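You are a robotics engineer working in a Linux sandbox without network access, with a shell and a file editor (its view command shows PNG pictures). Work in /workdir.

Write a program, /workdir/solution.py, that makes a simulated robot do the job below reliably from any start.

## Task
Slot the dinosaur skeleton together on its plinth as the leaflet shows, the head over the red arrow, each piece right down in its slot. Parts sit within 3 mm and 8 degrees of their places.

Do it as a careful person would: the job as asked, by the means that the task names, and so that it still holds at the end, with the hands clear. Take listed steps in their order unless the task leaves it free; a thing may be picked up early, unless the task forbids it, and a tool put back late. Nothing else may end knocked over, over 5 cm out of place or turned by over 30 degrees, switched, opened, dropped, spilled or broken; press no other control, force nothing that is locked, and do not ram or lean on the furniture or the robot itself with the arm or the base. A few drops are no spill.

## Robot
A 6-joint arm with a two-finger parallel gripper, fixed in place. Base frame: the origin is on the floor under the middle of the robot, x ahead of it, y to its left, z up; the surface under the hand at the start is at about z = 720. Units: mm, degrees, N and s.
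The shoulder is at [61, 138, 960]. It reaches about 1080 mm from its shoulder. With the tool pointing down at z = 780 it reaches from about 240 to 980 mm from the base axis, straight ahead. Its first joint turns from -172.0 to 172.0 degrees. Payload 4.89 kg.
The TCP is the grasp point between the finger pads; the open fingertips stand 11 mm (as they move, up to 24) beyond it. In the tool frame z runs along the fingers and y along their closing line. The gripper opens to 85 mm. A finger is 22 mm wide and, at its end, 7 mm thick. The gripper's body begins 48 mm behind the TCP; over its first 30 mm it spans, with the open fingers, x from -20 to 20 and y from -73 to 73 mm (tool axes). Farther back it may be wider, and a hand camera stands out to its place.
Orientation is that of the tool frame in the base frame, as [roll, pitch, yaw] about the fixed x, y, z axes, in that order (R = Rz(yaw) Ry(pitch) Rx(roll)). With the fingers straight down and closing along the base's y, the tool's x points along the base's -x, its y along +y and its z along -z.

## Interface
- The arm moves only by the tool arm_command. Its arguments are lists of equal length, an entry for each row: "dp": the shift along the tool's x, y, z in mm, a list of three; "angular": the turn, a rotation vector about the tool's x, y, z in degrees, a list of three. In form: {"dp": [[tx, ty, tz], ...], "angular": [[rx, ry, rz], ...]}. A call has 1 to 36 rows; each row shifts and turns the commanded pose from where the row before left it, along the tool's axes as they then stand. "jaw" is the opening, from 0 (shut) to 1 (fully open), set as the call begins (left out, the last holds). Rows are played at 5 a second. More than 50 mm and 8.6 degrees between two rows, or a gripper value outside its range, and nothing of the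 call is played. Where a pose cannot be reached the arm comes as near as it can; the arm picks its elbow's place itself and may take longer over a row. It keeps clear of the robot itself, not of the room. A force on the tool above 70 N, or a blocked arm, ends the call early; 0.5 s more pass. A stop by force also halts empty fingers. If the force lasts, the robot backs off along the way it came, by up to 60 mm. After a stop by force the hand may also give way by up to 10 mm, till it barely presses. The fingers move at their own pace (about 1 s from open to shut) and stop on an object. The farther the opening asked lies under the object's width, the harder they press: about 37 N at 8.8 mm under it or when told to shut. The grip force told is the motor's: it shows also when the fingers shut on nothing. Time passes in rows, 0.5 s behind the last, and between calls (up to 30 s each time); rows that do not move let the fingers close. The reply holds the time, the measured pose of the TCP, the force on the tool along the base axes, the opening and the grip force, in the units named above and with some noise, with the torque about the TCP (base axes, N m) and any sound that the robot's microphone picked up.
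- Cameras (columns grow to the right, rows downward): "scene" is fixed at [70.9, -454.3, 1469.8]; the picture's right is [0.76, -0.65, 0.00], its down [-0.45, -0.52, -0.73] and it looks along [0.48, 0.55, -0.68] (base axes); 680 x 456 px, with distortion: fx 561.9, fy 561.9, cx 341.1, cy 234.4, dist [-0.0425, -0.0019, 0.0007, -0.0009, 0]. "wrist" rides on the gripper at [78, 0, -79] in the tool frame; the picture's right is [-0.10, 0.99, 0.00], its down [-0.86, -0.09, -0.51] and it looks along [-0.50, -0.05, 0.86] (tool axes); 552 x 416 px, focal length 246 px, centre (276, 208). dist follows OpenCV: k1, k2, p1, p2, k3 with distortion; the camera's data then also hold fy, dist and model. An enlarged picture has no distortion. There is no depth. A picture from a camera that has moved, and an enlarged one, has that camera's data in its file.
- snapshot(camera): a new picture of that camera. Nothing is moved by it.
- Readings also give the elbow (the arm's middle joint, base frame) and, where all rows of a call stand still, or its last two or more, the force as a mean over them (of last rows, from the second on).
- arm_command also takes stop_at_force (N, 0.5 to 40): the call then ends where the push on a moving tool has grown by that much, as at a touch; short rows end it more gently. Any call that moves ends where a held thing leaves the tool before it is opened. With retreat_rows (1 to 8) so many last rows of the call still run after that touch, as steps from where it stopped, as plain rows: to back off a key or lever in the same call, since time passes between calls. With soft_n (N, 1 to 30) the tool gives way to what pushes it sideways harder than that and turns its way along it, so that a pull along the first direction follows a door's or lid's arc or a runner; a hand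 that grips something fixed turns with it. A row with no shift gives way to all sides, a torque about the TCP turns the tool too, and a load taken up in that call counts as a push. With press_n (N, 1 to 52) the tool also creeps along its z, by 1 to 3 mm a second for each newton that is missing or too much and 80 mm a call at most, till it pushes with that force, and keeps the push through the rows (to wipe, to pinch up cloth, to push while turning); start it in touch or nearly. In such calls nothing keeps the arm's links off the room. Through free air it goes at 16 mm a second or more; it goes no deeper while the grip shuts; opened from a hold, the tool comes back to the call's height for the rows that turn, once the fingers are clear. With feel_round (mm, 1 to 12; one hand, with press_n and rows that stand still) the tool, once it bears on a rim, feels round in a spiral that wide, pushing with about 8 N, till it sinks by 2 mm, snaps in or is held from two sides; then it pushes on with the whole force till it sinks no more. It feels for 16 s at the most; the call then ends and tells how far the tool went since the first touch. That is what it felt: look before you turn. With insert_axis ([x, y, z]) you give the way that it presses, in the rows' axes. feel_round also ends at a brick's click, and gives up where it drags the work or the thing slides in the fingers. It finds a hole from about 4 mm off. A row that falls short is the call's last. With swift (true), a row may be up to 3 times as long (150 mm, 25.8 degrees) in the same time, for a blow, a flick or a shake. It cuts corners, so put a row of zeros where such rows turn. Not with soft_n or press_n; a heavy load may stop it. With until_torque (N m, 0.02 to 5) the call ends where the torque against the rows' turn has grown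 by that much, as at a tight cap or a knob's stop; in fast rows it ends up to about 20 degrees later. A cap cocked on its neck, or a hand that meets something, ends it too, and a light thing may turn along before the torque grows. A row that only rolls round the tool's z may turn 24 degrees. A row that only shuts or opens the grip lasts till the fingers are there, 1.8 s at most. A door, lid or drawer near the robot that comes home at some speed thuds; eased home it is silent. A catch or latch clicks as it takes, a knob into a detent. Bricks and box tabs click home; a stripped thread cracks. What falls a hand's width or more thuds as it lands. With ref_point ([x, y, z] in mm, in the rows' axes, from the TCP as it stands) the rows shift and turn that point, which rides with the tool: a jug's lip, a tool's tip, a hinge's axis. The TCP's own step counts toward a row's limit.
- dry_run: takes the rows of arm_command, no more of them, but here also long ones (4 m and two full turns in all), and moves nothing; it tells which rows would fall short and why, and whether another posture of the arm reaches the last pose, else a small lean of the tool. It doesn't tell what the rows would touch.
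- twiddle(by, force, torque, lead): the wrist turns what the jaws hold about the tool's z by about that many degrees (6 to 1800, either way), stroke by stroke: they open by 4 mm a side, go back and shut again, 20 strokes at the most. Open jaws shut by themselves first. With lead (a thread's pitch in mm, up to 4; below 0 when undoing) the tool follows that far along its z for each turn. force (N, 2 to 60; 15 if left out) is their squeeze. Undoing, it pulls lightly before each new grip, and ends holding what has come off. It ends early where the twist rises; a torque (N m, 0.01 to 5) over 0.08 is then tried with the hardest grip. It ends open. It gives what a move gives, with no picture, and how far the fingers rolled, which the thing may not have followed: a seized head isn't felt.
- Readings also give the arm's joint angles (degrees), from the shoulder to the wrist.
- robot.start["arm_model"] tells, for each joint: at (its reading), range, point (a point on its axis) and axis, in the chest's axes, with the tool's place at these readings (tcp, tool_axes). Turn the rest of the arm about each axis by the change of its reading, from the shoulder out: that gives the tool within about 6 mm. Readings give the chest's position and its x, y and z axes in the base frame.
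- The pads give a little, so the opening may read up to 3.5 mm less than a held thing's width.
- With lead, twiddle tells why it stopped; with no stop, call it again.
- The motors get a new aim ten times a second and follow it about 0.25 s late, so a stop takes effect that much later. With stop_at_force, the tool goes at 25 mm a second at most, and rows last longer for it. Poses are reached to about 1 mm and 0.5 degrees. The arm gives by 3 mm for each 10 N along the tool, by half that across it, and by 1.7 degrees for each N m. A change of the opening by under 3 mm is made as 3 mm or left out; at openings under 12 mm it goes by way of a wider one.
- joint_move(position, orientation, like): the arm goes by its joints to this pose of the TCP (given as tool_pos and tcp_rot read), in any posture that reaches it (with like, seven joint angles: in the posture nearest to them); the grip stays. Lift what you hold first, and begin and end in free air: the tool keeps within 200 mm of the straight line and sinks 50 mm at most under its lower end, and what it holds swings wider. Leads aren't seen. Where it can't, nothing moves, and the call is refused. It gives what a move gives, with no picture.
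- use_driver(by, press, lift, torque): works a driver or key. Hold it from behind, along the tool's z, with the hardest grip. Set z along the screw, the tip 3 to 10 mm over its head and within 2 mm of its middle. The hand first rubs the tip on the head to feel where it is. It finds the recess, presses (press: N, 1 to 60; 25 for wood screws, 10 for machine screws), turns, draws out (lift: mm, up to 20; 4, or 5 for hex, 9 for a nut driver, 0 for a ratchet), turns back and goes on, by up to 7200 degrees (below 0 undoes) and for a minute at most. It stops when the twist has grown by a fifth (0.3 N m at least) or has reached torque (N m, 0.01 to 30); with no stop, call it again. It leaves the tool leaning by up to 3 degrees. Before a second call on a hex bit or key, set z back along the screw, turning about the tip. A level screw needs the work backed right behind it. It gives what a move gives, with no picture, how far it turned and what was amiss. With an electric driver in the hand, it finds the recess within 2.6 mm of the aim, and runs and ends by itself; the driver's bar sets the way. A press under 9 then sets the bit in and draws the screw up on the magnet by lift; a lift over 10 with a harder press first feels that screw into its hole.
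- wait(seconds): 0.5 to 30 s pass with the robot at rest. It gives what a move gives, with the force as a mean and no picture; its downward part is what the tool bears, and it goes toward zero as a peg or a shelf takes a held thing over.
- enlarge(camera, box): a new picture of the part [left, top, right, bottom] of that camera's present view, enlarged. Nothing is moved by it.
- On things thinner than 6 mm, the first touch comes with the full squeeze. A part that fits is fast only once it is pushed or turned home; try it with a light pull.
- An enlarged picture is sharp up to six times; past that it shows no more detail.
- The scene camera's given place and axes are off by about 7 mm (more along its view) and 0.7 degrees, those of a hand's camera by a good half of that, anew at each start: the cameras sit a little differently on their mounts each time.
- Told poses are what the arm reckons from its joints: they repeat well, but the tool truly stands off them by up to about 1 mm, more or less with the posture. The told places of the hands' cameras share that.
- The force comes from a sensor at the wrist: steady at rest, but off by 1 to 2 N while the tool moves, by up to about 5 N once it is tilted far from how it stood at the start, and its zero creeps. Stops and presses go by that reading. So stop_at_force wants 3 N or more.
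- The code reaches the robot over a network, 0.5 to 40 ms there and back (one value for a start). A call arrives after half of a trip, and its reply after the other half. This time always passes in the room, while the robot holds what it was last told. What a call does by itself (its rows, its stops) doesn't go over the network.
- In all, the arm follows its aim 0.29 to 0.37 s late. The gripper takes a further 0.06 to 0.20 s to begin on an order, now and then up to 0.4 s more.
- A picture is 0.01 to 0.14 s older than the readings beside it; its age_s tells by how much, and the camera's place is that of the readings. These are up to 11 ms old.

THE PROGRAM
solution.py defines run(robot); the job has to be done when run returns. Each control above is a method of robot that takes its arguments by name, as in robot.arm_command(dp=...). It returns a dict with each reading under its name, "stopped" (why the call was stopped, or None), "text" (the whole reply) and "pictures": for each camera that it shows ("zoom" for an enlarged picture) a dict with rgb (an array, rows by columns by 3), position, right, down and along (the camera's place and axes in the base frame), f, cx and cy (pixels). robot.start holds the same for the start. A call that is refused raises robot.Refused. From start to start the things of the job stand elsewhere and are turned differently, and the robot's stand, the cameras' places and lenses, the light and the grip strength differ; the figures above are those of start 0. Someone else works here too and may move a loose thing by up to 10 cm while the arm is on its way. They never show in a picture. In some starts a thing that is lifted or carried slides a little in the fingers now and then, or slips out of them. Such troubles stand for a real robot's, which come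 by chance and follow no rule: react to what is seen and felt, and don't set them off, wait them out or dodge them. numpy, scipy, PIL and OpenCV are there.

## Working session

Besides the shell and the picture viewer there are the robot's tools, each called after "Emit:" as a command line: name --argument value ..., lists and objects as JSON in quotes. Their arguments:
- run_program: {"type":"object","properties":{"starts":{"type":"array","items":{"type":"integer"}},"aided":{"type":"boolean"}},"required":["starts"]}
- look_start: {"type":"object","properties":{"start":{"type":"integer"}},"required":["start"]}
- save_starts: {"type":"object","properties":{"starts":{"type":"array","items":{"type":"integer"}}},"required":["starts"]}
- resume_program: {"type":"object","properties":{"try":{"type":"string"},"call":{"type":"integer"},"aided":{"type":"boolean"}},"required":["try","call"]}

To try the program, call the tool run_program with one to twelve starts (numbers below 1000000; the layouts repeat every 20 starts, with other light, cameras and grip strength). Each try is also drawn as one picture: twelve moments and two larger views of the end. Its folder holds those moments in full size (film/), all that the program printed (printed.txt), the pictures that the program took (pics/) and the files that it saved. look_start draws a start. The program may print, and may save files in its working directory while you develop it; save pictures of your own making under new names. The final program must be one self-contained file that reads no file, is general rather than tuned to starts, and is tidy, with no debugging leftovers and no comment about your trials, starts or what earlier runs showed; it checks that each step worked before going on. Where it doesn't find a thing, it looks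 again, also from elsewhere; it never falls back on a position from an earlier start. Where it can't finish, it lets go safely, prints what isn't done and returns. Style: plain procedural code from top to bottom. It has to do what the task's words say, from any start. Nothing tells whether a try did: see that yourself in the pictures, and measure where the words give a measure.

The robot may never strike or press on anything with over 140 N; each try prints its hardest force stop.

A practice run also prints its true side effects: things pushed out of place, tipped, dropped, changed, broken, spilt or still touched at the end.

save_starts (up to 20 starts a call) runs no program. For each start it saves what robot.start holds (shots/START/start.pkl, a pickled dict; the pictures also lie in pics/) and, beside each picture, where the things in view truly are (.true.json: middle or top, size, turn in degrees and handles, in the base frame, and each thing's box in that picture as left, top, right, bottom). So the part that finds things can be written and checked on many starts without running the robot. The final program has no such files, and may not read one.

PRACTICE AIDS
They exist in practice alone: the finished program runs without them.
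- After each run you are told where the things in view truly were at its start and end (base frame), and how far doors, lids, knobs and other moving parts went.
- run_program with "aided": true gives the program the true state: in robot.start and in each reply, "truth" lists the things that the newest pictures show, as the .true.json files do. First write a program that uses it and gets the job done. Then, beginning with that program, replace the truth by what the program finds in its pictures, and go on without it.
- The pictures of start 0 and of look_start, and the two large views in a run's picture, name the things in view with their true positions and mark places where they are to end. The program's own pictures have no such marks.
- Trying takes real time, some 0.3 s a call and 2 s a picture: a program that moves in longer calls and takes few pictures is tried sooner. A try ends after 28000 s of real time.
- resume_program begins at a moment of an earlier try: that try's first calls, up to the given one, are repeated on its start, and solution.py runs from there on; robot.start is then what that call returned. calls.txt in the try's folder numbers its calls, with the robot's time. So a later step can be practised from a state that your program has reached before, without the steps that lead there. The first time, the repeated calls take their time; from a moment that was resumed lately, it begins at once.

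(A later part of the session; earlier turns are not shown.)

Emit:
run_program --starts '[20,21,22,23,24,25,26,27,28,29]' --aided true

```text
start 20: the program ran to its end; ended at 3245 s after 1435 calls; force stops 0; side effects: none; picture: runs/039_start20/film.png
truly, at the start (base frame, mm): hind leg piece middle [541.0, -304.0, 786.0], turned 93.0 degrees; foreleg piece middle [534.0, -171.0, 786.0], turned 93.0 degrees; backbone middle [684.0, 86.0, 762.0], turned 102.0 degrees; small rib middle [503.0, 333.0, 766.0], turned 93.0 degrees; medium rib middle [538.0, -238.0, 772.0], turned 93.0 degrees; large rib middle [509.0, 234.0, 778.0], turned 93.0 degrees; large rib middle [505.0, 300.0, 778.0], turned 93.0 degrees; medium rib middle [499.0, 400.0, 772.0], turned 93.0 degrees; small rib middle [532.0, -138.0, 766.0], turned 93.0 degrees; tail bone middle [508.0, 267.0, 752.0], turned 93.0 degrees; tail bone middle [502.0, 367.0, 752.0], turned 93.0 degrees; tail bone middle [540.0, -271.0, 752.0], turned 93.0 degrees; neck frill middle [675.0, -237.0, 767.0], turned 93.0 degrees; horn piece middle [534.0, -205.0, 759.0], turned 93.0 degrees
truly, at the end (base frame, mm): hind leg piece middle [430.0, 327.0, 796.0], turned 162.0 degrees; foreleg piece middle [574.0, 276.0, 792.0], turned 162.0 degrees; backbone middle [508.0, 329.0, 826.0], turned 3.0 degrees; small rib middle [565.0, 331.0, 811.0], turned -177.0 degrees; medium rib middle [545.0, 330.0, 818.0], turned -178.0 degrees; large rib middle [504.0, 329.0, 832.0], turned -178.0 degrees; large rib middle [524.0, 329.0, 824.0], turned -177.0 degrees; medium rib middle [486.0, 328.0, 845.0], turned -176.0 degrees; small rib middle [467.0, 327.0, 855.0], turned 178.0 degrees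; tail bone middle [419.0, 324.0, 875.0], turned -178.0 degrees; tail bone middle [366.0, 322.0, 881.0], turned -178.0 degrees; tail bone middle [393.0, 324.0, 879.0], turned -177.0 degrees; neck frill middle [624.0, 334.0, 804.0], turned -177.0 degrees; horn piece middle [649.0, 335.0, 788.0], turned -177.0 degrees; leaflet middle [879.0, 107.0, 853.0], turned -95.0 degrees; dinosaur plinth middle [501.0, 305.0, 739.0], turned -18.0 degrees
Not slotted in: horns
cpu 1379

start 21: the program ran to its end; ended at 1088 s after 710 calls; force stops 0; side effects: none; picture: runs/039_start21/film.png
truly, at the start (base frame, mm): hind leg piece middle [544.0, 144.0, 787.0], turned -86.0 degrees; foreleg piece middle [575.0, -251.0, 787.0], turned 94.0 degrees; backbone middle [717.0, 18.0, 763.0], turned 101.0 degrees; small rib middle [537.0, 242.0, 767.0], turned 94.0 degrees; medium rib middle [580.0, -315.0, 773.0], turned 94.0 degrees; large rib middle [539.0, 209.0, 778.0], turned -86.0 degrees; large rib middle [585.0, -380.0, 778.0], turned 94.0 degrees; medium rib middle [534.0, 325.0, 770.0], turned 95.0 degrees; small rib middle [572.0, -218.0, 767.0], turned 94.0 degrees; tail bone middle [542.0, 177.0, 754.0], turned 94.0 degrees; tail bone middle [535.0, 274.0, 754.0], turned 94.0 degrees; tail bone middle [582.0, -348.0, 754.0], turned 94.0 degrees; neck frill middle [714.0, -313.0, 768.0], turned 94.0 degrees; horn piece middle [576.0, -283.0, 760.0], turned 94.0 degrees; dinosaur plinth middle [606.0, -33.0, 741.0], turned -86.0 degrees; black work board middle [601.0, -34.0, 735.0], turned -86.0 degrees
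truly, at the end (base frame, mm): hind leg piece middle [601.0, 42.0, 790.0], turned -86.0 degrees; foreleg piece middle [613.0, -110.0, 790.0], turned 94.0 degrees; backbone middle [607.0, -30.0, 832.0], turned -85.0 degrees; small rib middle [611.0, -87.0, 841.0], turned 95.0 degrees; medium rib middle [610.0, -66.0, 839.0], turned 95.0 degrees; large rib middle [606.0, -24.0, 836.0], turned -85.0 degrees; large rib middle [608.0, -45.0, 836.0], turned 95.0 degrees; medium rib middle [605.0, -3.0, 840.0], turned 95.0 degrees; small rib middle [603.0, 18.0, 842.0], turned 95.0 degrees; tail bone middle [595.0, 118.0, 826.0], turned 95.0 degrees; tail bone middle [599.0, 69.0, 841.0], turned 94.0 degrees; tail bone middle [597.0, 93.0, 834.0], turned 95.0 degrees; neck frill middle [616.0, -143.0, 857.0], turned 95.0 degrees; horn piece middle [619.0, -169.0, 851.0], turned 95.0 degrees; dinosaur plinth middle [607.0, -34.0, 741.0], turned -86.0 degrees; black work board middle [601.0, -34.0, 735.0], turned -86.0 degrees
cpu 290

start 22: the program did not end by itself; ended at 458 s after 267 calls; force stops 0; side effects: dino rib2 is still touched; picture: runs/039_start22/film.png
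truly, at the start (base frame, mm): hind leg piece middle [478.0, -352.0, 784.0], turned -96.0 degrees; foreleg piece middle [491.0, -223.0, 784.0], turned 84.0 degrees; backbone middle [678.0, 16.0, 763.0], turned 84.0 degrees; small rib middle [541.0, 268.0, 765.0], turned 84.0 degrees; medium rib middle [485.0, -287.0, 771.0], turned 84.0 degrees; large rib middle [525.0, 152.0, 773.0], turned 83.0 degrees; large rib middle [537.0, 235.0, 776.0], turned -96.0 degrees; medium rib middle [547.0, 332.0, 771.0], turned 84.0 degrees; small rib middle [494.0, -190.0, 765.0], turned 84.0 degrees; tail bone middle [534.0, 203.0, 751.0], turned 84.0 degrees; tail bone middle [544.0, 300.0, 751.0], turned 84.0 degrees; tail bone middle [482.0, -320.0, 751.0], turned -98.0 degrees; neck frill middle [617.0, -308.0, 766.0], turned 84.0 degrees; horn piece middle [487.0, -255.0, 758.0], turned 84.0 degrees; dinosaur plinth middle [560.0, -15.0, 738.0], turned -96.0 degrees; black work board middle [555.0, -14.0, 732.0], turned -96.0 degrees
truly, at the end (base frame, mm): hind leg piece middle [568.0, 62.0, 787.0], turned -96.0 degrees; foreleg piece middle [553.0, -91.0, 787.0], turned 84.0 degrees; backbone middle [561.0, -10.0, 829.0], turned -96.0 degrees; small rib middle [541.0, 268.0, 765.0], turned 84.0 degrees; medium rib middle [558.0, -46.0, 836.0], turned 84.0 degrees; large rib middle [562.0, -4.0, 833.0], turned 84.0 degrees; large rib middle [560.0, -25.0, 833.0], turned -96.0 degrees; medium rib middle [564.0, 17.0, 837.0], turned 85.0 degrees; small rib middle [494.0, -190.0, 765.0], turned 84.0 degrees; tail bone middle [534.0, 203.0, 751.0], turned 84.0 degrees; tail bone middle [544.0, 300.0, 751.0], turned 84.0 degrees; tail bone middle [482.0, -320.0, 751.0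], turned -98.0 degrees; neck frill middle [617.0, -308.0, 766.0], turned 84.0 degrees; horn piece middle [487.0, -255.0, 758.0], turned 84.0 degrees; dinosaur plinth middle [560.0, -15.0, 738.0], turned -96.0 degrees; black work board middle [555.0, -14.0, 732.0], turned -96.0 degrees

start 23: the program ran to its end; ended at 1040 s after 690 calls; force stops 0; side effects: none; picture: runs/039_start23/film.png
truly, at the start (base frame, mm): hind leg piece middle [614.0, 68.0, 772.0], turned -92.0 degrees; foreleg piece middle [597.0, -314.0, 772.0], turned 88.0 degrees; backbone middle [765.0, -73.0, 752.0], turned 88.0 degrees; small rib middle [618.0, 162.0, 753.0], turned -93.0 degrees; medium rib middle [594.0, -377.0, 759.0], turned 88.0 degrees; large rib middle [617.0, 131.0, 764.0], turned -92.0 degrees; large rib middle [592.0, -440.0, 764.0], turned 88.0 degrees; medium rib middle [621.0, 225.0, 759.0], turned 88.0 degrees; small rib middle [599.0, -283.0, 753.0], turned 88.0 degrees; tail bone middle [615.0, 99.0, 740.0], turned 88.0 degrees; tail bone middle [619.0, 194.0, 740.0], turned 88.0 degrees; tail bone middle [593.0, -408.0, 740.0], turned 89.0 degrees; neck frill middle [723.0, -390.0, 754.0], turned 88.0 degrees; horn piece middle [595.0, -346.0, 747.0], turned -93.0 degrees; dinosaur plinth middle [652.0, -109.0, 728.0], turned -92.0 degrees; black work board middle [648.0, -109.0, 722.0], turned -92.0 degrees
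truly, at the end (base frame, mm): hind leg piece middle [657.0, -36.0, 775.0], turned -92.0 degrees; foreleg piece middle [651.0, -183.0, 775.0], turned 87.0 degrees; backbone middle [654.0, -106.0, 816.0], turned -92.0 degrees; small rib middle [652.0, -161.0, 824.0], turned -92.0 degrees; medium rib middle [655.0, -79.0, 823.0], turned 88.0 degrees; large rib middle [654.0, -121.0, 820.0], turned -91.0 degrees; large rib middle [655.0, -99.0, 820.0], turned 87.0 degrees; medium rib middle [653.0, -141.0, 822.0], turned 88.0 degrees; small rib middle [656.0, -59.0, 825.0], turned 88.0 degrees; tail bone middle [660.0, 38.0, 810.0], turned 90.0 degrees; tail bone middle [658.0, -10.0, 825.0], turned 88.0 degrees; tail bone middle [659.0, 14.0, 818.0], turned 87.0 degrees; neck frill middle [650.0, -215.0, 840.0], turned 88.0 degrees; horn piece middle [649.0, -241.0, 835.0], turned -94.0 degrees; dinosaur plinth middle [654.0, -109.0, 728.0], turned -92.0 degrees; black work board middle [648.0, -109.0, 722.0], turned -92.0 degrees
cpu 305

start 24: the program did not end by itself; ended at 53 s after 40 calls; force stops 0; side effects: none; picture: runs/039_start24/film.png
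truly, at the start (base frame, mm): hind leg piece middle [600.0, 233.0, 780.0], turned 94.0 degrees; foreleg piece middle [632.0, -235.0, 780.0], turned 94.0 degrees; backbone middle [768.0, 39.0, 756.0], turned 104.0 degrees; small rib middle [598.0, 266.0, 760.0], turned 94.0 degrees; medium rib middle [636.0, -301.0, 766.0], turned 94.0 degrees; large rib middle [604.0, 167.0, 772.0], turned 94.0 degrees; large rib middle [616.0, -363.0, 770.0], turned 88.0 degrees; medium rib middle [593.0, 332.0, 766.0], turned 94.0 degrees; small rib middle [630.0, -202.0, 760.0], turned 94.0 degrees; tail bone middle [602.0, 200.0, 746.0], turned 94.0 degrees; tail bone middle [596.0, 299.0, 746.0], turned 94.0 degrees; tail bone middle [639.0, -334.0, 746.0], turned 94.0 degrees; neck frill middle [773.0, -299.0, 761.0], turned 94.0 degrees; horn piece middle [633.0, -268.0, 753.0], turned 94.0 degrees; dinosaur plinth middle [666.0, -14.0, 733.0], turned -86.0 degrees; black work board middle [661.0, -14.0, 727.0], turned -86.0 degrees
truly, at the end (base frame, mm): hind leg piece middle [600.0, 233.0, 780.0], turned 94.0 degrees; foreleg piece middle [632.0, -235.0, 780.0], turned 94.0 degrees; backbone middle [768.0, 39.0, 756.0], turned 104.0 degrees; small rib middle [598.0, 266.0, 760.0], turned 94.0 degrees; medium rib middle [636.0, -301.0, 766.0], turned 94.0 degrees; large rib middle [604.0, 167.0, 772.0], turned 94.0 degrees; large rib middle [616.0, -363.0, 770.0], turned 88.0 degrees; medium rib middle [593.0, 332.0, 766.0], turned 94.0 degrees; small rib middle [630.0, -202.0, 760.0], turned 94.0 degrees; tail bone middle [602.0, 200.0, 746.0], turned 94.0 degrees; tail bone middle [596.0, 299.0, 746.0], turned 94.0 degrees; tail bone middle [639.0, -334.0,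 746.0], turned 94.0 degrees; neck frill middle [773.0, -299.0, 761.0], turned 94.0 degrees; horn piece middle [633.0, -268.0, 753.0], turned 94.0 degrees

start 25: the simulator could not run this start; take another

start 26: the program did not end by itself; ended at 51 s after 40 calls; force stops 0; side effects: none; picture: runs/039_start26/film.png
truly, at the start (base frame, mm): hind leg piece middle [498.0, 286.0, 779.0], turned 91.0 degrees; foreleg piece middle [502.0, -167.0, 779.0], turned 91.0 degrees; backbone middle [663.0, 68.0, 756.0], turned 98.0 degrees; small rib middle [497.0, 318.0, 761.0], turned 91.0 degrees; medium rib middle [503.0, -231.0, 766.0], turned 91.0 degrees; large rib middle [498.0, 223.0, 771.0], turned 91.0 degrees; large rib middle [503.0, -294.0, 771.0], turned 91.0 degrees; medium rib middle [497.0, 382.0, 766.0], turned 91.0 degrees; small rib middle [502.0, -135.0, 761.0], turned 91.0 degrees; tail bone middle [498.0, 254.0, 747.0], turned 91.0 degrees; tail bone middle [497.0, 350.0, 747.0], turned 91.0 degrees; tail bone middle [503.0, -262.0, 747.0], turned 91.0 degrees; neck frill middle [634.0, -237.0, 762.0], turned 91.0 degrees; horn piece middle [501.0, -199.0, 754.0], turned 88.0 degrees; dinosaur plinth middle [547.0, 44.0, 734.0], turned -89.0 degrees; black work board middle [542.0, 44.0, 729.0], turned -89.0 degrees
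truly, at the end (base frame, mm): hind leg piece middle [498.0, 286.0, 779.0], turned 91.0 degrees; foreleg piece middle [502.0, -167.0, 779.0], turned 91.0 degrees; backbone middle [663.0, 68.0, 756.0], turned 98.0 degrees; small rib middle [497.0, 318.0, 761.0], turned 91.0 degrees; medium rib middle [503.0, -231.0, 766.0], turned 91.0 degrees; large rib middle [498.0, 223.0, 771.0], turned 91.0 degrees; large rib middle [503.0, -294.0, 771.0], turned 91.0 degrees; medium rib middle [497.0, 382.0, 766.0], turned 91.0 degrees; small rib middle [502.0, -135.0, 761.0], turned 91.0 degrees; tail bone middle [498.0, 254.0, 747.0], turned 91.0 degrees; tail bone middle [497.0, 350.0, 747.0], turned 91.0 degrees; tail bone middle [503.0, -262.0, 747.0], turned 91.0 degrees; neck frill middle [634.0, -237.0, 762.0], turned 91.0 degrees; horn piece middle [501.0, -199.0, 754.0], turned 88.0 degrees; orange t-shirt middle [781.0, -545.0, 727.0], its own corners (two of the hem, then the upper outer ends) [[809.0, -654.0, 730.0], [734.0, -654.0, 724.0], [715.0, -575.0, 726.0], [844.0, -573.0, 727.0]], the middle of its top edge [786.0, -656.0, 726.0], 28% lying open

start 27: the program ran to its end; ended at 1189 s after 753 calls; force stops 0; side effects: none; picture: runs/039_start27/film.png
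truly, at the start (base frame, mm): hind leg piece middle [626.0, 109.0, 791.0], turned 86.0 degrees; foreleg piece middle [589.0, -369.0, 791.0], turned 86.0 degrees; backbone middle [778.0, -116.0, 769.0], turned -94.0 degrees; small rib middle [629.0, 142.0, 771.0], turned 86.0 degrees; medium rib middle [583.0, -437.0, 777.0], turned 86.0 degrees; large rib middle [621.0, 41.0, 782.0], turned 86.0 degrees; large rib middle [578.0, -504.0, 782.0], turned 86.0 degrees; medium rib middle [634.0, 210.0, 777.0], turned 86.0 degrees; small rib middle [591.0, -335.0, 771.0], turned 86.0 degrees; tail bone middle [624.0, 75.0, 756.0], turned 86.0 degrees; tail bone middle [632.0, 176.0, 756.0], turned 86.0 degrees; tail bone middle [581.0, -470.0, 756.0], turned 86.0 degrees; neck frill middle [721.0, -455.0, 772.0], turned 86.0 degrees; horn piece middle [585.0, -403.0, 763.0], turned 86.0 degrees; black work board middle [651.0, -151.0, 737.0], turned -94.0 degrees; dinosaur plinth middle [656.0, -151.0, 743.0], turned -94.0 degrees
truly, at the end (base frame, mm): hind leg piece middle [662.0, -72.0, 794.0], turned 85.0 degrees; foreleg piece middle [650.0, -230.0, 794.0], turned 85.0 degrees; backbone middle [657.0, -146.0, 838.0], turned -95.0 degrees; small rib middle [652.0, -206.0, 847.0], turned 85.0 degrees; medium rib middle [653.0, -184.0, 845.0], turned 85.0 degrees; large rib middle [657.0, -140.0, 842.0], turned 85.0 degrees; large rib middle [655.0, -162.0, 842.0], turned 85.0 degrees; medium rib middle [659.0, -118.0, 846.0], turned 85.0 degrees; small rib middle [661.0, -97.0, 848.0], turned 85.0 degrees; tail bone middle [665.0, -44.0, 848.0], turned 85.0 degrees; tail bone middle [669.0, 7.0, 832.0], turned 85.0 degrees; tail bone middle [667.0, -18.0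, 840.0], turned 85.0 degrees; neck frill middle [646.0, -264.0, 864.0], turned 86.0 degrees; horn piece middle [644.0, -292.0, 857.0], turned 85.0 degrees; dinosaur plinth middle [656.0, -151.0, 743.0], turned -95.0 degrees; black work board middle [651.0, -151.0, 737.0], turned -94.0 degrees
cpu 309

start 28: the simulator could not run this start; take another

start 29: the program did not end by itself; ended at 219 s after 134 calls; force stops 0; side effects: none; picture: runs/039_start29/film.png
truly, at the start (base frame, mm): hind leg piece middle [580.0, 208.0, 777.0], turned 96.0 degrees; foreleg piece middle [632.0, -262.0, 777.0], turned 96.0 degrees; backbone middle [769.0, 14.0, 753.0], turned 104.0 degrees; small rib middle [576.0, 242.0, 757.0], turned 96.0 degrees; medium rib middle [640.0, -329.0, 763.0], turned 96.0 degrees; large rib middle [587.0, 142.0, 769.0], turned 96.0 degrees; large rib middle [647.0, -395.0, 769.0], turned 96.0 degrees; medium rib middle [569.0, 308.0, 763.0], turned 96.0 degrees; small rib middle [629.0, -229.0, 757.0], turned 96.0 degrees; tail bone middle [584.0, 175.0, 743.0], turned 96.0 degrees; tail bone middle [573.0, 275.0, 743.0], turned 96.0 degrees; tail bone middle [643.0, -362.0, 743.0], turned 96.0 degrees; neck frill middle [777.0, -321.0, 758.0], turned 96.0 degrees; horn piece middle [634.0, -295.0, 750.0], turned 96.0 degrees; dinosaur plinth middle [657.0, -38.0, 730.0], turned -84.0 degrees; black work board middle [652.0, -39.0, 724.0], turned -84.0 degrees
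truly, at the end (base frame, mm): hind leg piece middle [648.0, 40.0, 780.0], turned 96.0 degrees; foreleg piece middle [666.0, -116.0, 780.0], turned 96.0 degrees; backbone middle [769.0, 14.0, 753.0], turned 104.0 degrees; small rib middle [576.0, 242.0, 757.0], turned 96.0 degrees; medium rib middle [640.0, -329.0, 763.0], turned 96.0 degrees; large rib middle [587.0, 142.0, 769.0], turned 96.0 degrees; large rib middle [647.0, -395.0, 769.0], turned 96.0 degrees; medium rib middle [569.0, 308.0, 763.0], turned 96.0 degrees; small rib middle [629.0, -229.0, 757.0], turned 96.0 degrees; tail bone middle [584.0, 175.0, 743.0], turned 96.0 degrees; tail bone middle [573.0, 275.0, 743.0], turned 96.0 degrees; tail bone middle [643.0, -362.0, 743.0], turned 96.0 degrees; neck frill middle [777.0, -321.0, 758.0], turned 96.0 degrees; horn piece middle [634.0, -295.0, 750.0], turned 96.0 degrees
```

```bash
cd /workdir; for s in 22 24 26 29; do echo "== $s"; tail -3 runs/039_start$s/printed.txt; tail -2 runs/039_start$s/calls.txt; ls runs/039_start$s; done; dmesg 2>/dev/null | grep -i -E "kill|oom" | tail -8 | cut -c1-220; free -m; cat dev/rec.py
```

```text
== 22
266 456.3 s arm_command
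267 457.5 s arm_command
calls.txt
film
film.png
notes.txt
pics
printed.txt
rec.pkl
solution.py
== 24
39 52.5 s enlarge
40 52.6 s enlarge
calls.txt
film
film.png
pics
printed.txt
rec.pkl
solution.py
== 26
39 51.0 s enlarge
40 51.0 s enlarge
calls.txt
film
film.png
pics
printed.txt
rec.pkl
solution.py
== 29
133 218.8 s enlarge
134 218.9 s enlarge
calls.txt
film
film.png
notes.txt
pics
printed.txt
rec.pkl
solution.py
               total        used        free      shared  buff/cache   available
Mem:            3984         328        3370          13         517        3656
Swap:              0           0           0

# ---- dev recorder
import pickle as _pk, time as _tm, traceback as _tb
np.set_printoptions(precision=2,suppress=True,linewidth=200)
def six(T): return np.r_[T[:3,3],turn_of(T)]
def _pack(r):
    r=dict(r); r['pictures']={k:dict(p,rgb=cv2.imencode('.png',p['rgb'],[cv2.IMWRITE_PNG_COMPRESSION,1])[1]) for k,p in r.get('pictures',{}).items()}; return r
class _Rec:
    def __init__(s,robot):
        s._r=robot; s.start=robot.start; s.Refused=robot.Refused; s.f=open('rec.pkl','wb'); _pk.dump(('start',{},_pack(robot.start)),s.f); s.n=0
    def __getattr__(s,name):
        def call(**kw):
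            r=getattr(s._r,name)(**kw); s.n+=1; _pk.dump((name,kw,_pack(r)),s.f); s.f.flush(); return r
        return call
_run=run
def run(robot):
    t=_tm.process_time()
    try: _run(_Rec(robot))
    except Exception: print(_tb.format_exc())
    print('cpu',round(_tm.process_time()-t))
```

```bash
cd /workdir && python3 dev/ev.py 039_start20 600 900 'inspect|plan|grip |lift|SHORT|down|CHECK|inhand|DRAG|  up|BACK|stock|DONE|enter|ease|joint' | cut -c1-170 | head -70
```

```text
625   ease [-0.51 -0.19 -1.14] [1.09 2.71 0.16] -2.19
632 BACK [-1.09 -0.58 -0.34] [-1.05 3.01 -1.12]
635   regrip 6.00 [0.50 0.40 0.30]
635   entered [1.37 0.87 3.28] [0.50 0.40 0.30]
644 BACK [0.32 -0.83 -0.46] [0.32 -1.29 -0.66]
647 CHECK frill [-0.05 -0.23 -0.23] [-0.06 0.51 0.07] [0.92 0.89]
647 DONE
651 inspect horns 0.67 0.97 [-52 -252 3.89 -1.31 -126 -126]
651 plan 0.00 True 5.97 22 lean 0.00 1.53 yaw 3.55 3.17 [-15 -140 189]
657 grip 6.00 20 [0.80 0.20 0.30] [0.24 -0.04 0.31 0.10 0.20 0.05]
658   up 6.00 [-0.20 -0.20 -0.60] False
659 lift 6.00 [-15 -139 189]
663 joint horns [0.54 0.90] [-0.45 -0.92 -0.05 -0.21 -0.00 0.10]
663 joint backbone [0.78 0.73] [-0.50 0.10 -0.00 -0.10 -0.06 0.09]
665   enter [0.10 15 1.62] [-0.39 5.49 2.01] 0.27
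713   ease [-9.50 -1.79 -1.97] [0.93 -0.17 1.38] -5.48
720 BACK [-0.24 0.40 -0.44] [0.64 16 -2.14]
723   regrip 6.00 [0.70 0.70 0.50]
725   entered [-1.97 -3.33 11] [1.80 1.20 0.50] stopped in row 10: the force on the tool changed b
734 BACK [0.57 1.01 -0.05] [0.58 0.05 -0.19]
737 CHECK horns [0.20 -5.68 0.70] [-5.95 0.56 -0.81] [0.25 0.43]
742 CHECK horns [0.19 -6.00 0.53] [-5.26 -1.73 0.74] [0.25 0.35]
750 inspect horns 0.67 0.87 [-2.19 -137 104 88 -9.14 8.78]
756   regrip 6.00 [1.00 -0.30 0.60]
759 joint horns [0.75 0.86] [-0.88 -0.56 -0.17 0.17 0.05 -0.05]
759 joint backbone [0.66 0.24] [0.45 0.33 -0.41 -1.63 0.39 0.20]
811   ease [5.45 -1.33 -2.00] [-0.13 -0.05 0.50] -5.48
818 BACK [-0.74 1.03 -0.15] [0.23 18 -4.00]
821   regrip 6.00 [-0.40 0.10 0.40]
822 ** plinth moved [0. 4. 0.] arm_command [566.1, 128.7, 888.7] [-179.8, -0.2, -87.7]
823   entered [3.72 -3.26 15] [0.80 1.40 -1.10] stopped in row 9: the force on the tool changed by
838 inspect horns 0.67 0.95 [-2.14 -135 101 88 2.05 -1.95]
844   regrip 6.00 [0.60 -0.20 0.50]
893 ** plinth moved [-3.  2.  1.] arm_command [582.5, -86.7, 870.0] [174.5, 2.6, -177.5]
893   ease [-5.87 -1.61 -2.14] [0.43 -0.31 3.07] -5.47
900 BACK [0.43 1.19 0.16] [1.12 15 -3.80]
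```

```bash
cd /workdir && sed -i 's#N=open(f./workdir/runs/{d}/notes.txt.).read()#N=open(f"/workdir/runs/{d}/notes.txt").read() if os.path.exists(f"/workdir/runs/{d}/notes.txt") else ""#' dev/score.py; awk '$1>=590 && $1<=745' runs/039_start20/notes.txt | sed -E 's/([0-9][0-9])\.[0-9][0-9]/\1/g' | cut -c1-130
```

```text
591 plinth [0.89 0.96] [0.04 0.01 0.24 0.01]
593 joint frill [0.69 0.85] [0.50 0.32 0.39 -0.06 -0.11 0.45]
593 joint backbone [0.70 0.84] [0.13 -0.13 -0.03 -0.18 -0.03 0.05]
595   enter [-0.25 15 0.76] [-0.52 5.10 0.07] -0.03 
597     bb [-0.68 -0.36 -0.68] [-0.67 0.42 0.27] [0.81 0.86]
597   push [-0.25 15 1.20] [-0.51 5.10 0.04] -0.27 
600     bb [-0.67 -0.36 -0.75] [-0.66 0.32 0.15] [0.78 0.81]
600   push [-0.57 12 0.89] [-0.33 5.00 0.46] -0.23 
603     bb [-0.52 -0.43 -0.70] [-0.52 0.15 -0.03] [0.70 0.87]
603   push [-0.40 11 0.28] [0.65 4.60 1.13] -0.19 
606     bb [-0.62 -0.41 -0.45] [-0.62 0.55 -0.08] [0.81 0.91]
606   push [-0.37 9.46 0.11] [-0.69 6.31 0.42] -0.33 
609     bb [-0.95 -0.48 -0.29] [-0.83 5.78 -0.14] [0.79 0.82]
609   push [-0.64 8.78 -0.04] [1.41 5.25 -0.83] -2.27 
612     bb [-0.53 -0.31 -0.25] [-0.40 6.10 -0.38] [0.78 0.86]
612   push [-0.64 5.45 -0.43] [-0.98 4.63 0.36] -2.32 
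615     bb [-0.51 -0.40 -0.31] [-0.37 6.16 -0.38] [0.75 0.86]
615   push [-0.74 3.47 -0.48] [-0.42 4.94 0.87] -2.38 
618     bb [-0.03 -0.29 -0.17] [0.14 7.13 -0.39] [0.78 0.88]
618   push [-0.68 1.36 -0.19] [0.44 5.08 -0.42] -2.69 
621     bb [0.00 -0.14 0.13] [0.18 7.31 -0.24] [0.84 0.89]
621   push [-0.27 0.10 -0.17] [0.36 5.05 0.88] -2.70 
624     bb [0.64 -0.29 0.03] [0.88 8.34 -0.42] [0.80 0.91]
624   push [-0.42 0.00 -0.43] [-0.39 7.27 1.09] -3.14 
625   ease [-0.51 -0.19 -1.14] [1.09 2.71 0.16] -2.19 
630 plinth [0.88 0.94] [0.12 0.07 -0.13 -0.02]
632     bb [-1.09 -0.58 -0.34] [-1.05 3.01 -1.12] [0.65 0.91]
632 BACK [-1.09 -0.58 -0.34] [-1.05 3.01 -1.12]
632   leg [0.10 -0.02 -2.03] [-1.01 0.74 0.00] [0.63 0.96]
635   regrip 6.00 [0.50 0.40 0.30]
635   entered [1.37 0.87 3.28] [0.50 0.40 0.30] 
636   reseat [1.07 0.27 -0.82] [-0.60 2.30 11] 
638   centred [0.27 0.07 -0.52] [2.40 2.30 4.00]
642 plinth [0.91 0.93] [0.10 -0.04 -0.08 -0.01]
644     bb [0.32 -0.83 -0.46] [0.32 -1.29 -0.66] [0.68 0.91]
644 BACK [0.32 -0.83 -0.46] [0.32 -1.29 -0.66]
647 CHECK frill [-0.05 -0.23 -0.23] [-0.06 0.51 0.07] [0.92 0.89]
647 DONE
651 inspect horns 0.67 0.97 [-52 -252 3.89 -1.31 -126 -126]
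651 plan 0.00 True 5.97 22 lean 0.00 1.53 yaw 3.55 3.17 [-15 -140 189]
652 route [316 379 379 290 290]
655 seen 0.92 0.83
656   touch False [0.24 -0.04 0.31 0.10 0.20 0.05] [0.80 0.30 0.40]
657 grip 6.00 20 [0.80 0.20 0.30] [0.24 -0.04 0.31 0.10 0.20 0.05]
658   up 6.00 [-0.20 -0.20 -0.60] False
659 lift 6.00 [-15 -139 189] 
661 plinth [0.83 0.96] [-0.69 0.01 0.30 -0.01]
663 joint horns [0.54 0.90] [-0.45 -0.92 -0.05 -0.21 -0.00 0.10]
663 joint backbone [0.78 0.73] [-0.50 0.10 -0.00 -0.10 -0.06 0.09]
665   enter [0.10 15 1.62] [-0.39 5.49 2.01] 0.27 
667     bb [1.09 -0.36 -0.12] [1.25 6.79 0.04] [0.88 0.91]
667   push [0.24 18 -0.84] [-0.38 5.59 1.73] -2.60 
670     bb [1.50 -0.23 -0.31] [1.91 11 0.46] [0.82 0.92]
670   push [0.14 18 -0.71] [-0.88 5.83 1.53] -4.12 
673     bb [2.25 -0.44 -0.66] [3.08 15 0.48] [0.73 0.92]
673   push [-0.59 17 -0.89] [-0.52 6.24 1.94] -5.83 
676     bb [2.56 -0.25 -0.66] [3.68 18 0.75] [0.85 0.92]
676   push [-1.09 16 -0.55] [-0.69 6.38 1.81] -6.82 
679     bb [3.05 -0.38 -0.83] [4.49 20 0.62] [0.81 0.90]
679   push [-2.59 15 -0.84] [-1.27 7.14 1.77] -7.70 
682     bb [3.33 -0.18 -0.79] [5.06 22 0.95] [0.78 0.91]
682   push [-3.42 13 -0.62] [-1.38 7.46 2.23] -8.45 
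685     bb [3.87 -0.43 -1.13] [5.79 23 1.06] [0.72 0.90]
685   push [-4.79 11 -0.93] [-0.84 7.29 1.73] -8.87 
688     bb [4.20 -0.22 -0.87] [6.85 28 1.52] [0.80 0.92]
688   push [-5.19 11 -0.43] [0.14 6.05 0.81] -10 
691     bb [4.34 -0.14 -0.82] [7.39 30 2.81] [0.81 0.92]
691   push [-6.05 10 -0.34] [-0.44 6.12 0.88] -11 
694     bb [5.10 -0.22 -0.96] [8.57 32 0.15] [0.79 0.91]
694   push [-6.66 8.74 -0.60] [0.24 7.36 0.98] -11 
697     bb [5.88 -0.30 -1.06] [9.85 34 -0.11] [0.77 0.89]
697   push [-6.97 7.95 -0.60] [0.49 8.07 0.82] -12 
700     bb [5.83 -0.30 -1.06] [9.88 35 0.45] [0.78 0.92]
700   push [-7.30 5.47 -0.25] [-0.24 7.83 0.93] -12 
703     bb [6.31 -0.45 -1.08] [10 36 -0.98] [0.79 0.90]
703   push [-7.61 4.83 -0.46] [0.19 8.72 1.59] -13 
706     bb [6.74 -0.17 -0.86] [11 39 -1.06] [0.81 0.88]
706   push [-7.77 3.47 0.01] [0.62 9.72 0.87] -14 
709     bb [6.75 -0.18 -0.92] [11 40 -0.82] [0.80 0.89]
709   push [-8.32 2.17 0.05] [0.58 10 0.90] -14 
712     bb [6.88 -0.17 -0.93] [12 40 -0.28] [0.81 0.88]
712   push [-8.32 -0.34 -0.19] [0.10 8.68 0.68] -14 
713   ease [-9.50 -1.79 -1.97] [0.93 -0.17 1.38] -5.48 
718 plinth [0.90 0.97] [-0.48 0.48 -0.31 0.08]
720     bb [-0.24 0.40 -0.44] [0.64 16 -2.14] [0.71 0.92]
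720 BACK [-0.24 0.40 -0.44] [0.64 16 -2.14]
720   leg [0.04 -0.02 -0.86] [-2.65 0.21 -0.00] [0.77 0.94]
723   regrip 6.00 [0.70 0.70 0.50]
725   entered [-1.97 -3.33 11] [1.80 1.20 0.50] stopped in row 10: the force on the tool changed b
726   reseat [0.33 -0.83 -1.69] [-1.00 0.50 7.20] 
728   centred [0.33 -0.83 -1.69] [-0.40 0.40 5.10]
732 plinth [0.90 0.82] [-0.78 -0.74 0.04 -0.09]
734     bb [0.57 1.01 -0.05] [0.58 0.05 -0.19] [0.58 0.55]
734 BACK [0.57 1.01 -0.05] [0.58 0.05 -0.19]
737 CHECK horns [0.20 -5.68 0.70] [-5.95 0.56 -0.81] [0.25 0.43]
739 plinth [0.80 0.95] [-0.50 -0.44 0.18 0.00]
742 CHECK horns [0.19 -6.00 0.53] [-5.26 -1.73 0.74] [0.25 0.35]
```

```bash
cd /workdir && for s in 21 23 27; do echo == $s; awk '/inspect horns/{f=1} f' runs/039_start$s/notes.txt | grep -E "grip |push|ease|BACK|CHECK" | grep -v regrip | sed -E 's/([0-9][0-9])\.[0-9][0-9]/\1/g; s/([0-9]\.[0-9])[0-9]/\1/g' | cut -c1-70 | paste - - ; done; for d in runs/0[23]*_start*; do echo -n "$(grep -m1 ' grip ' $d/notes.txt 2>/dev/null | awk '{print int($4)}') "; done
```

```text
== 21
643 grip 5.5 42 [-0.3 -0.2 0.4] [0.0 -0.4 -0.1 -0.1 0.1 0.0]	653   push [-0.0 15 0.7] [-1.4 6.3 -0.7] -0.6 
656   push [-0.0 13 0.5] [-0.0 6.5 0.9] -0.6 	659   push [0.1 11 -0.1] [-0.5 6.1 0.7] -0.7 
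662   push [0.4 9.7 -0.1] [-0.7 5.7 -0.8] -1.0 	665   push [0.4 8.9 -0.2] [-0.8 4.9 1.1] -3.3 
668   push [0.4 8.2 -0.2] [0.6 5.5 1.2] -3.8 	671   push [0.4 6.7 -0.6] [-1.1 7.5 2.1] -4.5 
674   push [0.3 4.9 -0.8] [-1.0 6.9 1.4] -5.1 	677   push [0.4 3.8 -0.3] [-0.2 8.4 1.7] -5.4 
680   push [0.2 1.6 -0.5] [-0.0 7.5 1.7] -5.9 	683   push [0.3 0.0 -0.2] [0.1 7.6 0.9] -6.0 
686   push [0.4 -0.6 -0.4] [-1.6 7.2 1.0] -6.3 	687   ease [0.7 0.4 -0.8] [-0.8 4.0 2.0] -4.4 
694 BACK [-1.7 -0.0 -0.1] [-1.5 6.2 0.0]	706 BACK [0.1 0.1 -0.3] [0.1 0.2 0.1]
709 CHECK horns [-0.0 0.4 -0.2] [0.0 0.1 -1.5] [0.8 0.9]	
== 23
542 grip 5.6 34 [-0.8 -0.8 -0.1] [-0.1 0.1 -0.4 -0.1 -0.1 0.0]	552   push [-0.4 18 -0.8] [0.4 6.2 -0.9] -1.7 
555   push [-1.1 18 -1.0] [0.0 5.7 1.0] -4.2 	558   push [-0.7 18 -1.1] [-0.9 7.1 2.7] -5.8 
561   push [-0.7 18 -1.1] [-1.3 7.8 1.7] -7.2 	564   push [-0.6 18 -1.5] [-0.4 8.8 1.8] -9.0 
567   push [-0.6 18 -1.8] [0.0 7.6 1.6] -12 	570   push [-0.9 17 -1.7] [-1.1 8.6 2.5] -13 
573   push [-0.6 16 -1.7] [-0.7 10 2.0] -15 	576   push [0.0 14 -1.8] [-0.6 9.8 0.5] -15 
579   push [0.8 13 -1.4] [-1.1 9.8 -0.0] -16 	582   push [0.4 11 -1.3] [-1.1 9.7 0.7] -16 
585   push [0.9 10 -1.1] [-0.8 10 -0.4] -17 	588   push [1.0 7.2 -0.7] [-0.7 9.7 -0.4] -18 
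591   push [1.8 7.3 -1.2] [-0.2 12 0.0] -18 	594   push [2.0 6.5 -0.6] [-0.8 11 -1.3] -19 
597   push [2.4 5.3 -0.4] [-1.1 13 -0.3] -20 	600   push [3.2 5.3 -0.5] [-0.9 16 0.7] -21 
603   push [3.5 3.9 -0.1] [-1.8 16 -0.1] -22 	606   push [4.0 -2.2 -0.1] [-1.1 11 -1.1] -21 
607   ease [3.0 -2.4 -2.6] [-1.1 1.2 -0.6] -5.4 	614 BACK [-3.2 1.8 0.0] [-2.6 15 -0.5]
628 BACK [1.0 0.2 0.0] [1.1 2.5 0.2]	640 BACK [0.2 -0.0 -0.3] [0.2 0.2 -0.5]
643 CHECK horns [-0.1 2.0 -0.1] [0.0 -1.8 -0.5] [0.9 0.9]	646   push [-0.1 2.0 0.1] [0.1 -0.5 -0.1] -0.0 
649   push [0.1 1.3 -0.0] [-0.1 3.3 -0.5] -0.1 	652   push [0.2 1.4 0.1] [-0.0 5.0 -0.6] -0.7 
655   push [0.4 1.7 -0.1] [0.7 6.0 0.0] -2.0 	658   push [0.2 1.5 0.0] [-0.2 5.1 1.4] -3.4 
661   push [0.3 1.3 0.0] [0.0 4.6 1.6] -4.5 	664   push [0.2 1.2 0.0] [-0.7 6.7 1.8] -5.6 
665   ease [0.3 1.2 -0.8] [0.8 1.7 2.6] -3.9 	672 BACK [-0.9 0.0 -0.1] [-0.5 11 -0.0]
686 BACK [1.0 -0.1 -0.1] [1.0 0.1 -0.6]	689 CHECK horns [-0.1 1.9 -0.1] [-1.9 -2.0 -0.3] [0.9 0.9]
== 27
646 grip 6.0 24 [0.5 1.0 0.5] [0.2 -0.0 0.6 0.0 0.3 -0.0]	656   push [-0.0 18 -0.7] [-0.1 5.5 2.0] -3.1 
659   push [0.1 17 -1.6] [0.9 5.2 1.3] -3.9 	662   push [0.1 16 -1.6] [0.9 6.0 2.2] -5.2 
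665   push [0.0 15 -2.0] [-0.9 6.2 1.0] -6.2 	668   push [-0.2 14 -1.9] [0.0 6.2 0.5] -7.0 
671   push [-0.2 13 -2.0] [0.6 5.2 -0.2] -9.9 	674   push [-0.2 13 -1.8] [0.9 4.3 -0.6] -10 
677   push [0.0 13 -1.7] [-0.1 6.3 -0.8] -12 	680   push [-0.2 11 -1.6] [-0.3 6.3 -1.5] -13 
683   push [-0.3 9.8 -1.2] [0.2 7.1 -1.7] -13 	686   push [-0.0 9.4 -0.8] [1.0 9.1 -1.0] -14 
689   push [-0.0 6.1 -0.3] [0.6 6.8 -1.3] -14 	692   push [-0.2 3.3 -0.2] [0.8 6.9 -1.0] -13 
695   push [-0.4 0.7 -0.2] [-0.0 6.4 -1.7] -13 	698   push [-0.3 0.0 -0.2] [0.6 6.8 -1.0] -13 
701   push [-0.0 -0.0 -0.5] [0.3 9.0 -0.6] -14 	702   ease [0.0 -0.1 -1.5] [-0.1 0.4 -0.1] -5.4 
709 BACK [-2.5 0.2 -0.1] [-2.0 12 0.0]	723 BACK [0.1 0.8 0.0] [0.5 12 0.0]
737 BACK [2.3 -0.0 0.0] [2.3 -0.2 -0.1]	749 BACK [0.3 -0.2 -0.0] [0.3 -0.1 -0.4]
752 CHECK horns [-0.2 0.5 -0.0] [-0.8 -0.5 -0.2] [0.8 0.8]	
42  25 33 41 33  35 26 42 33 42 33 42 35 32 34 32 40 37 41 36 33 34       33 40 32 34 39 33 37 39 39 33 37 39 31 33 31 33 31 33 32 33 39 33 37 39 39 33 36 39 32 20 42 42 34  40  25 36 39 
```

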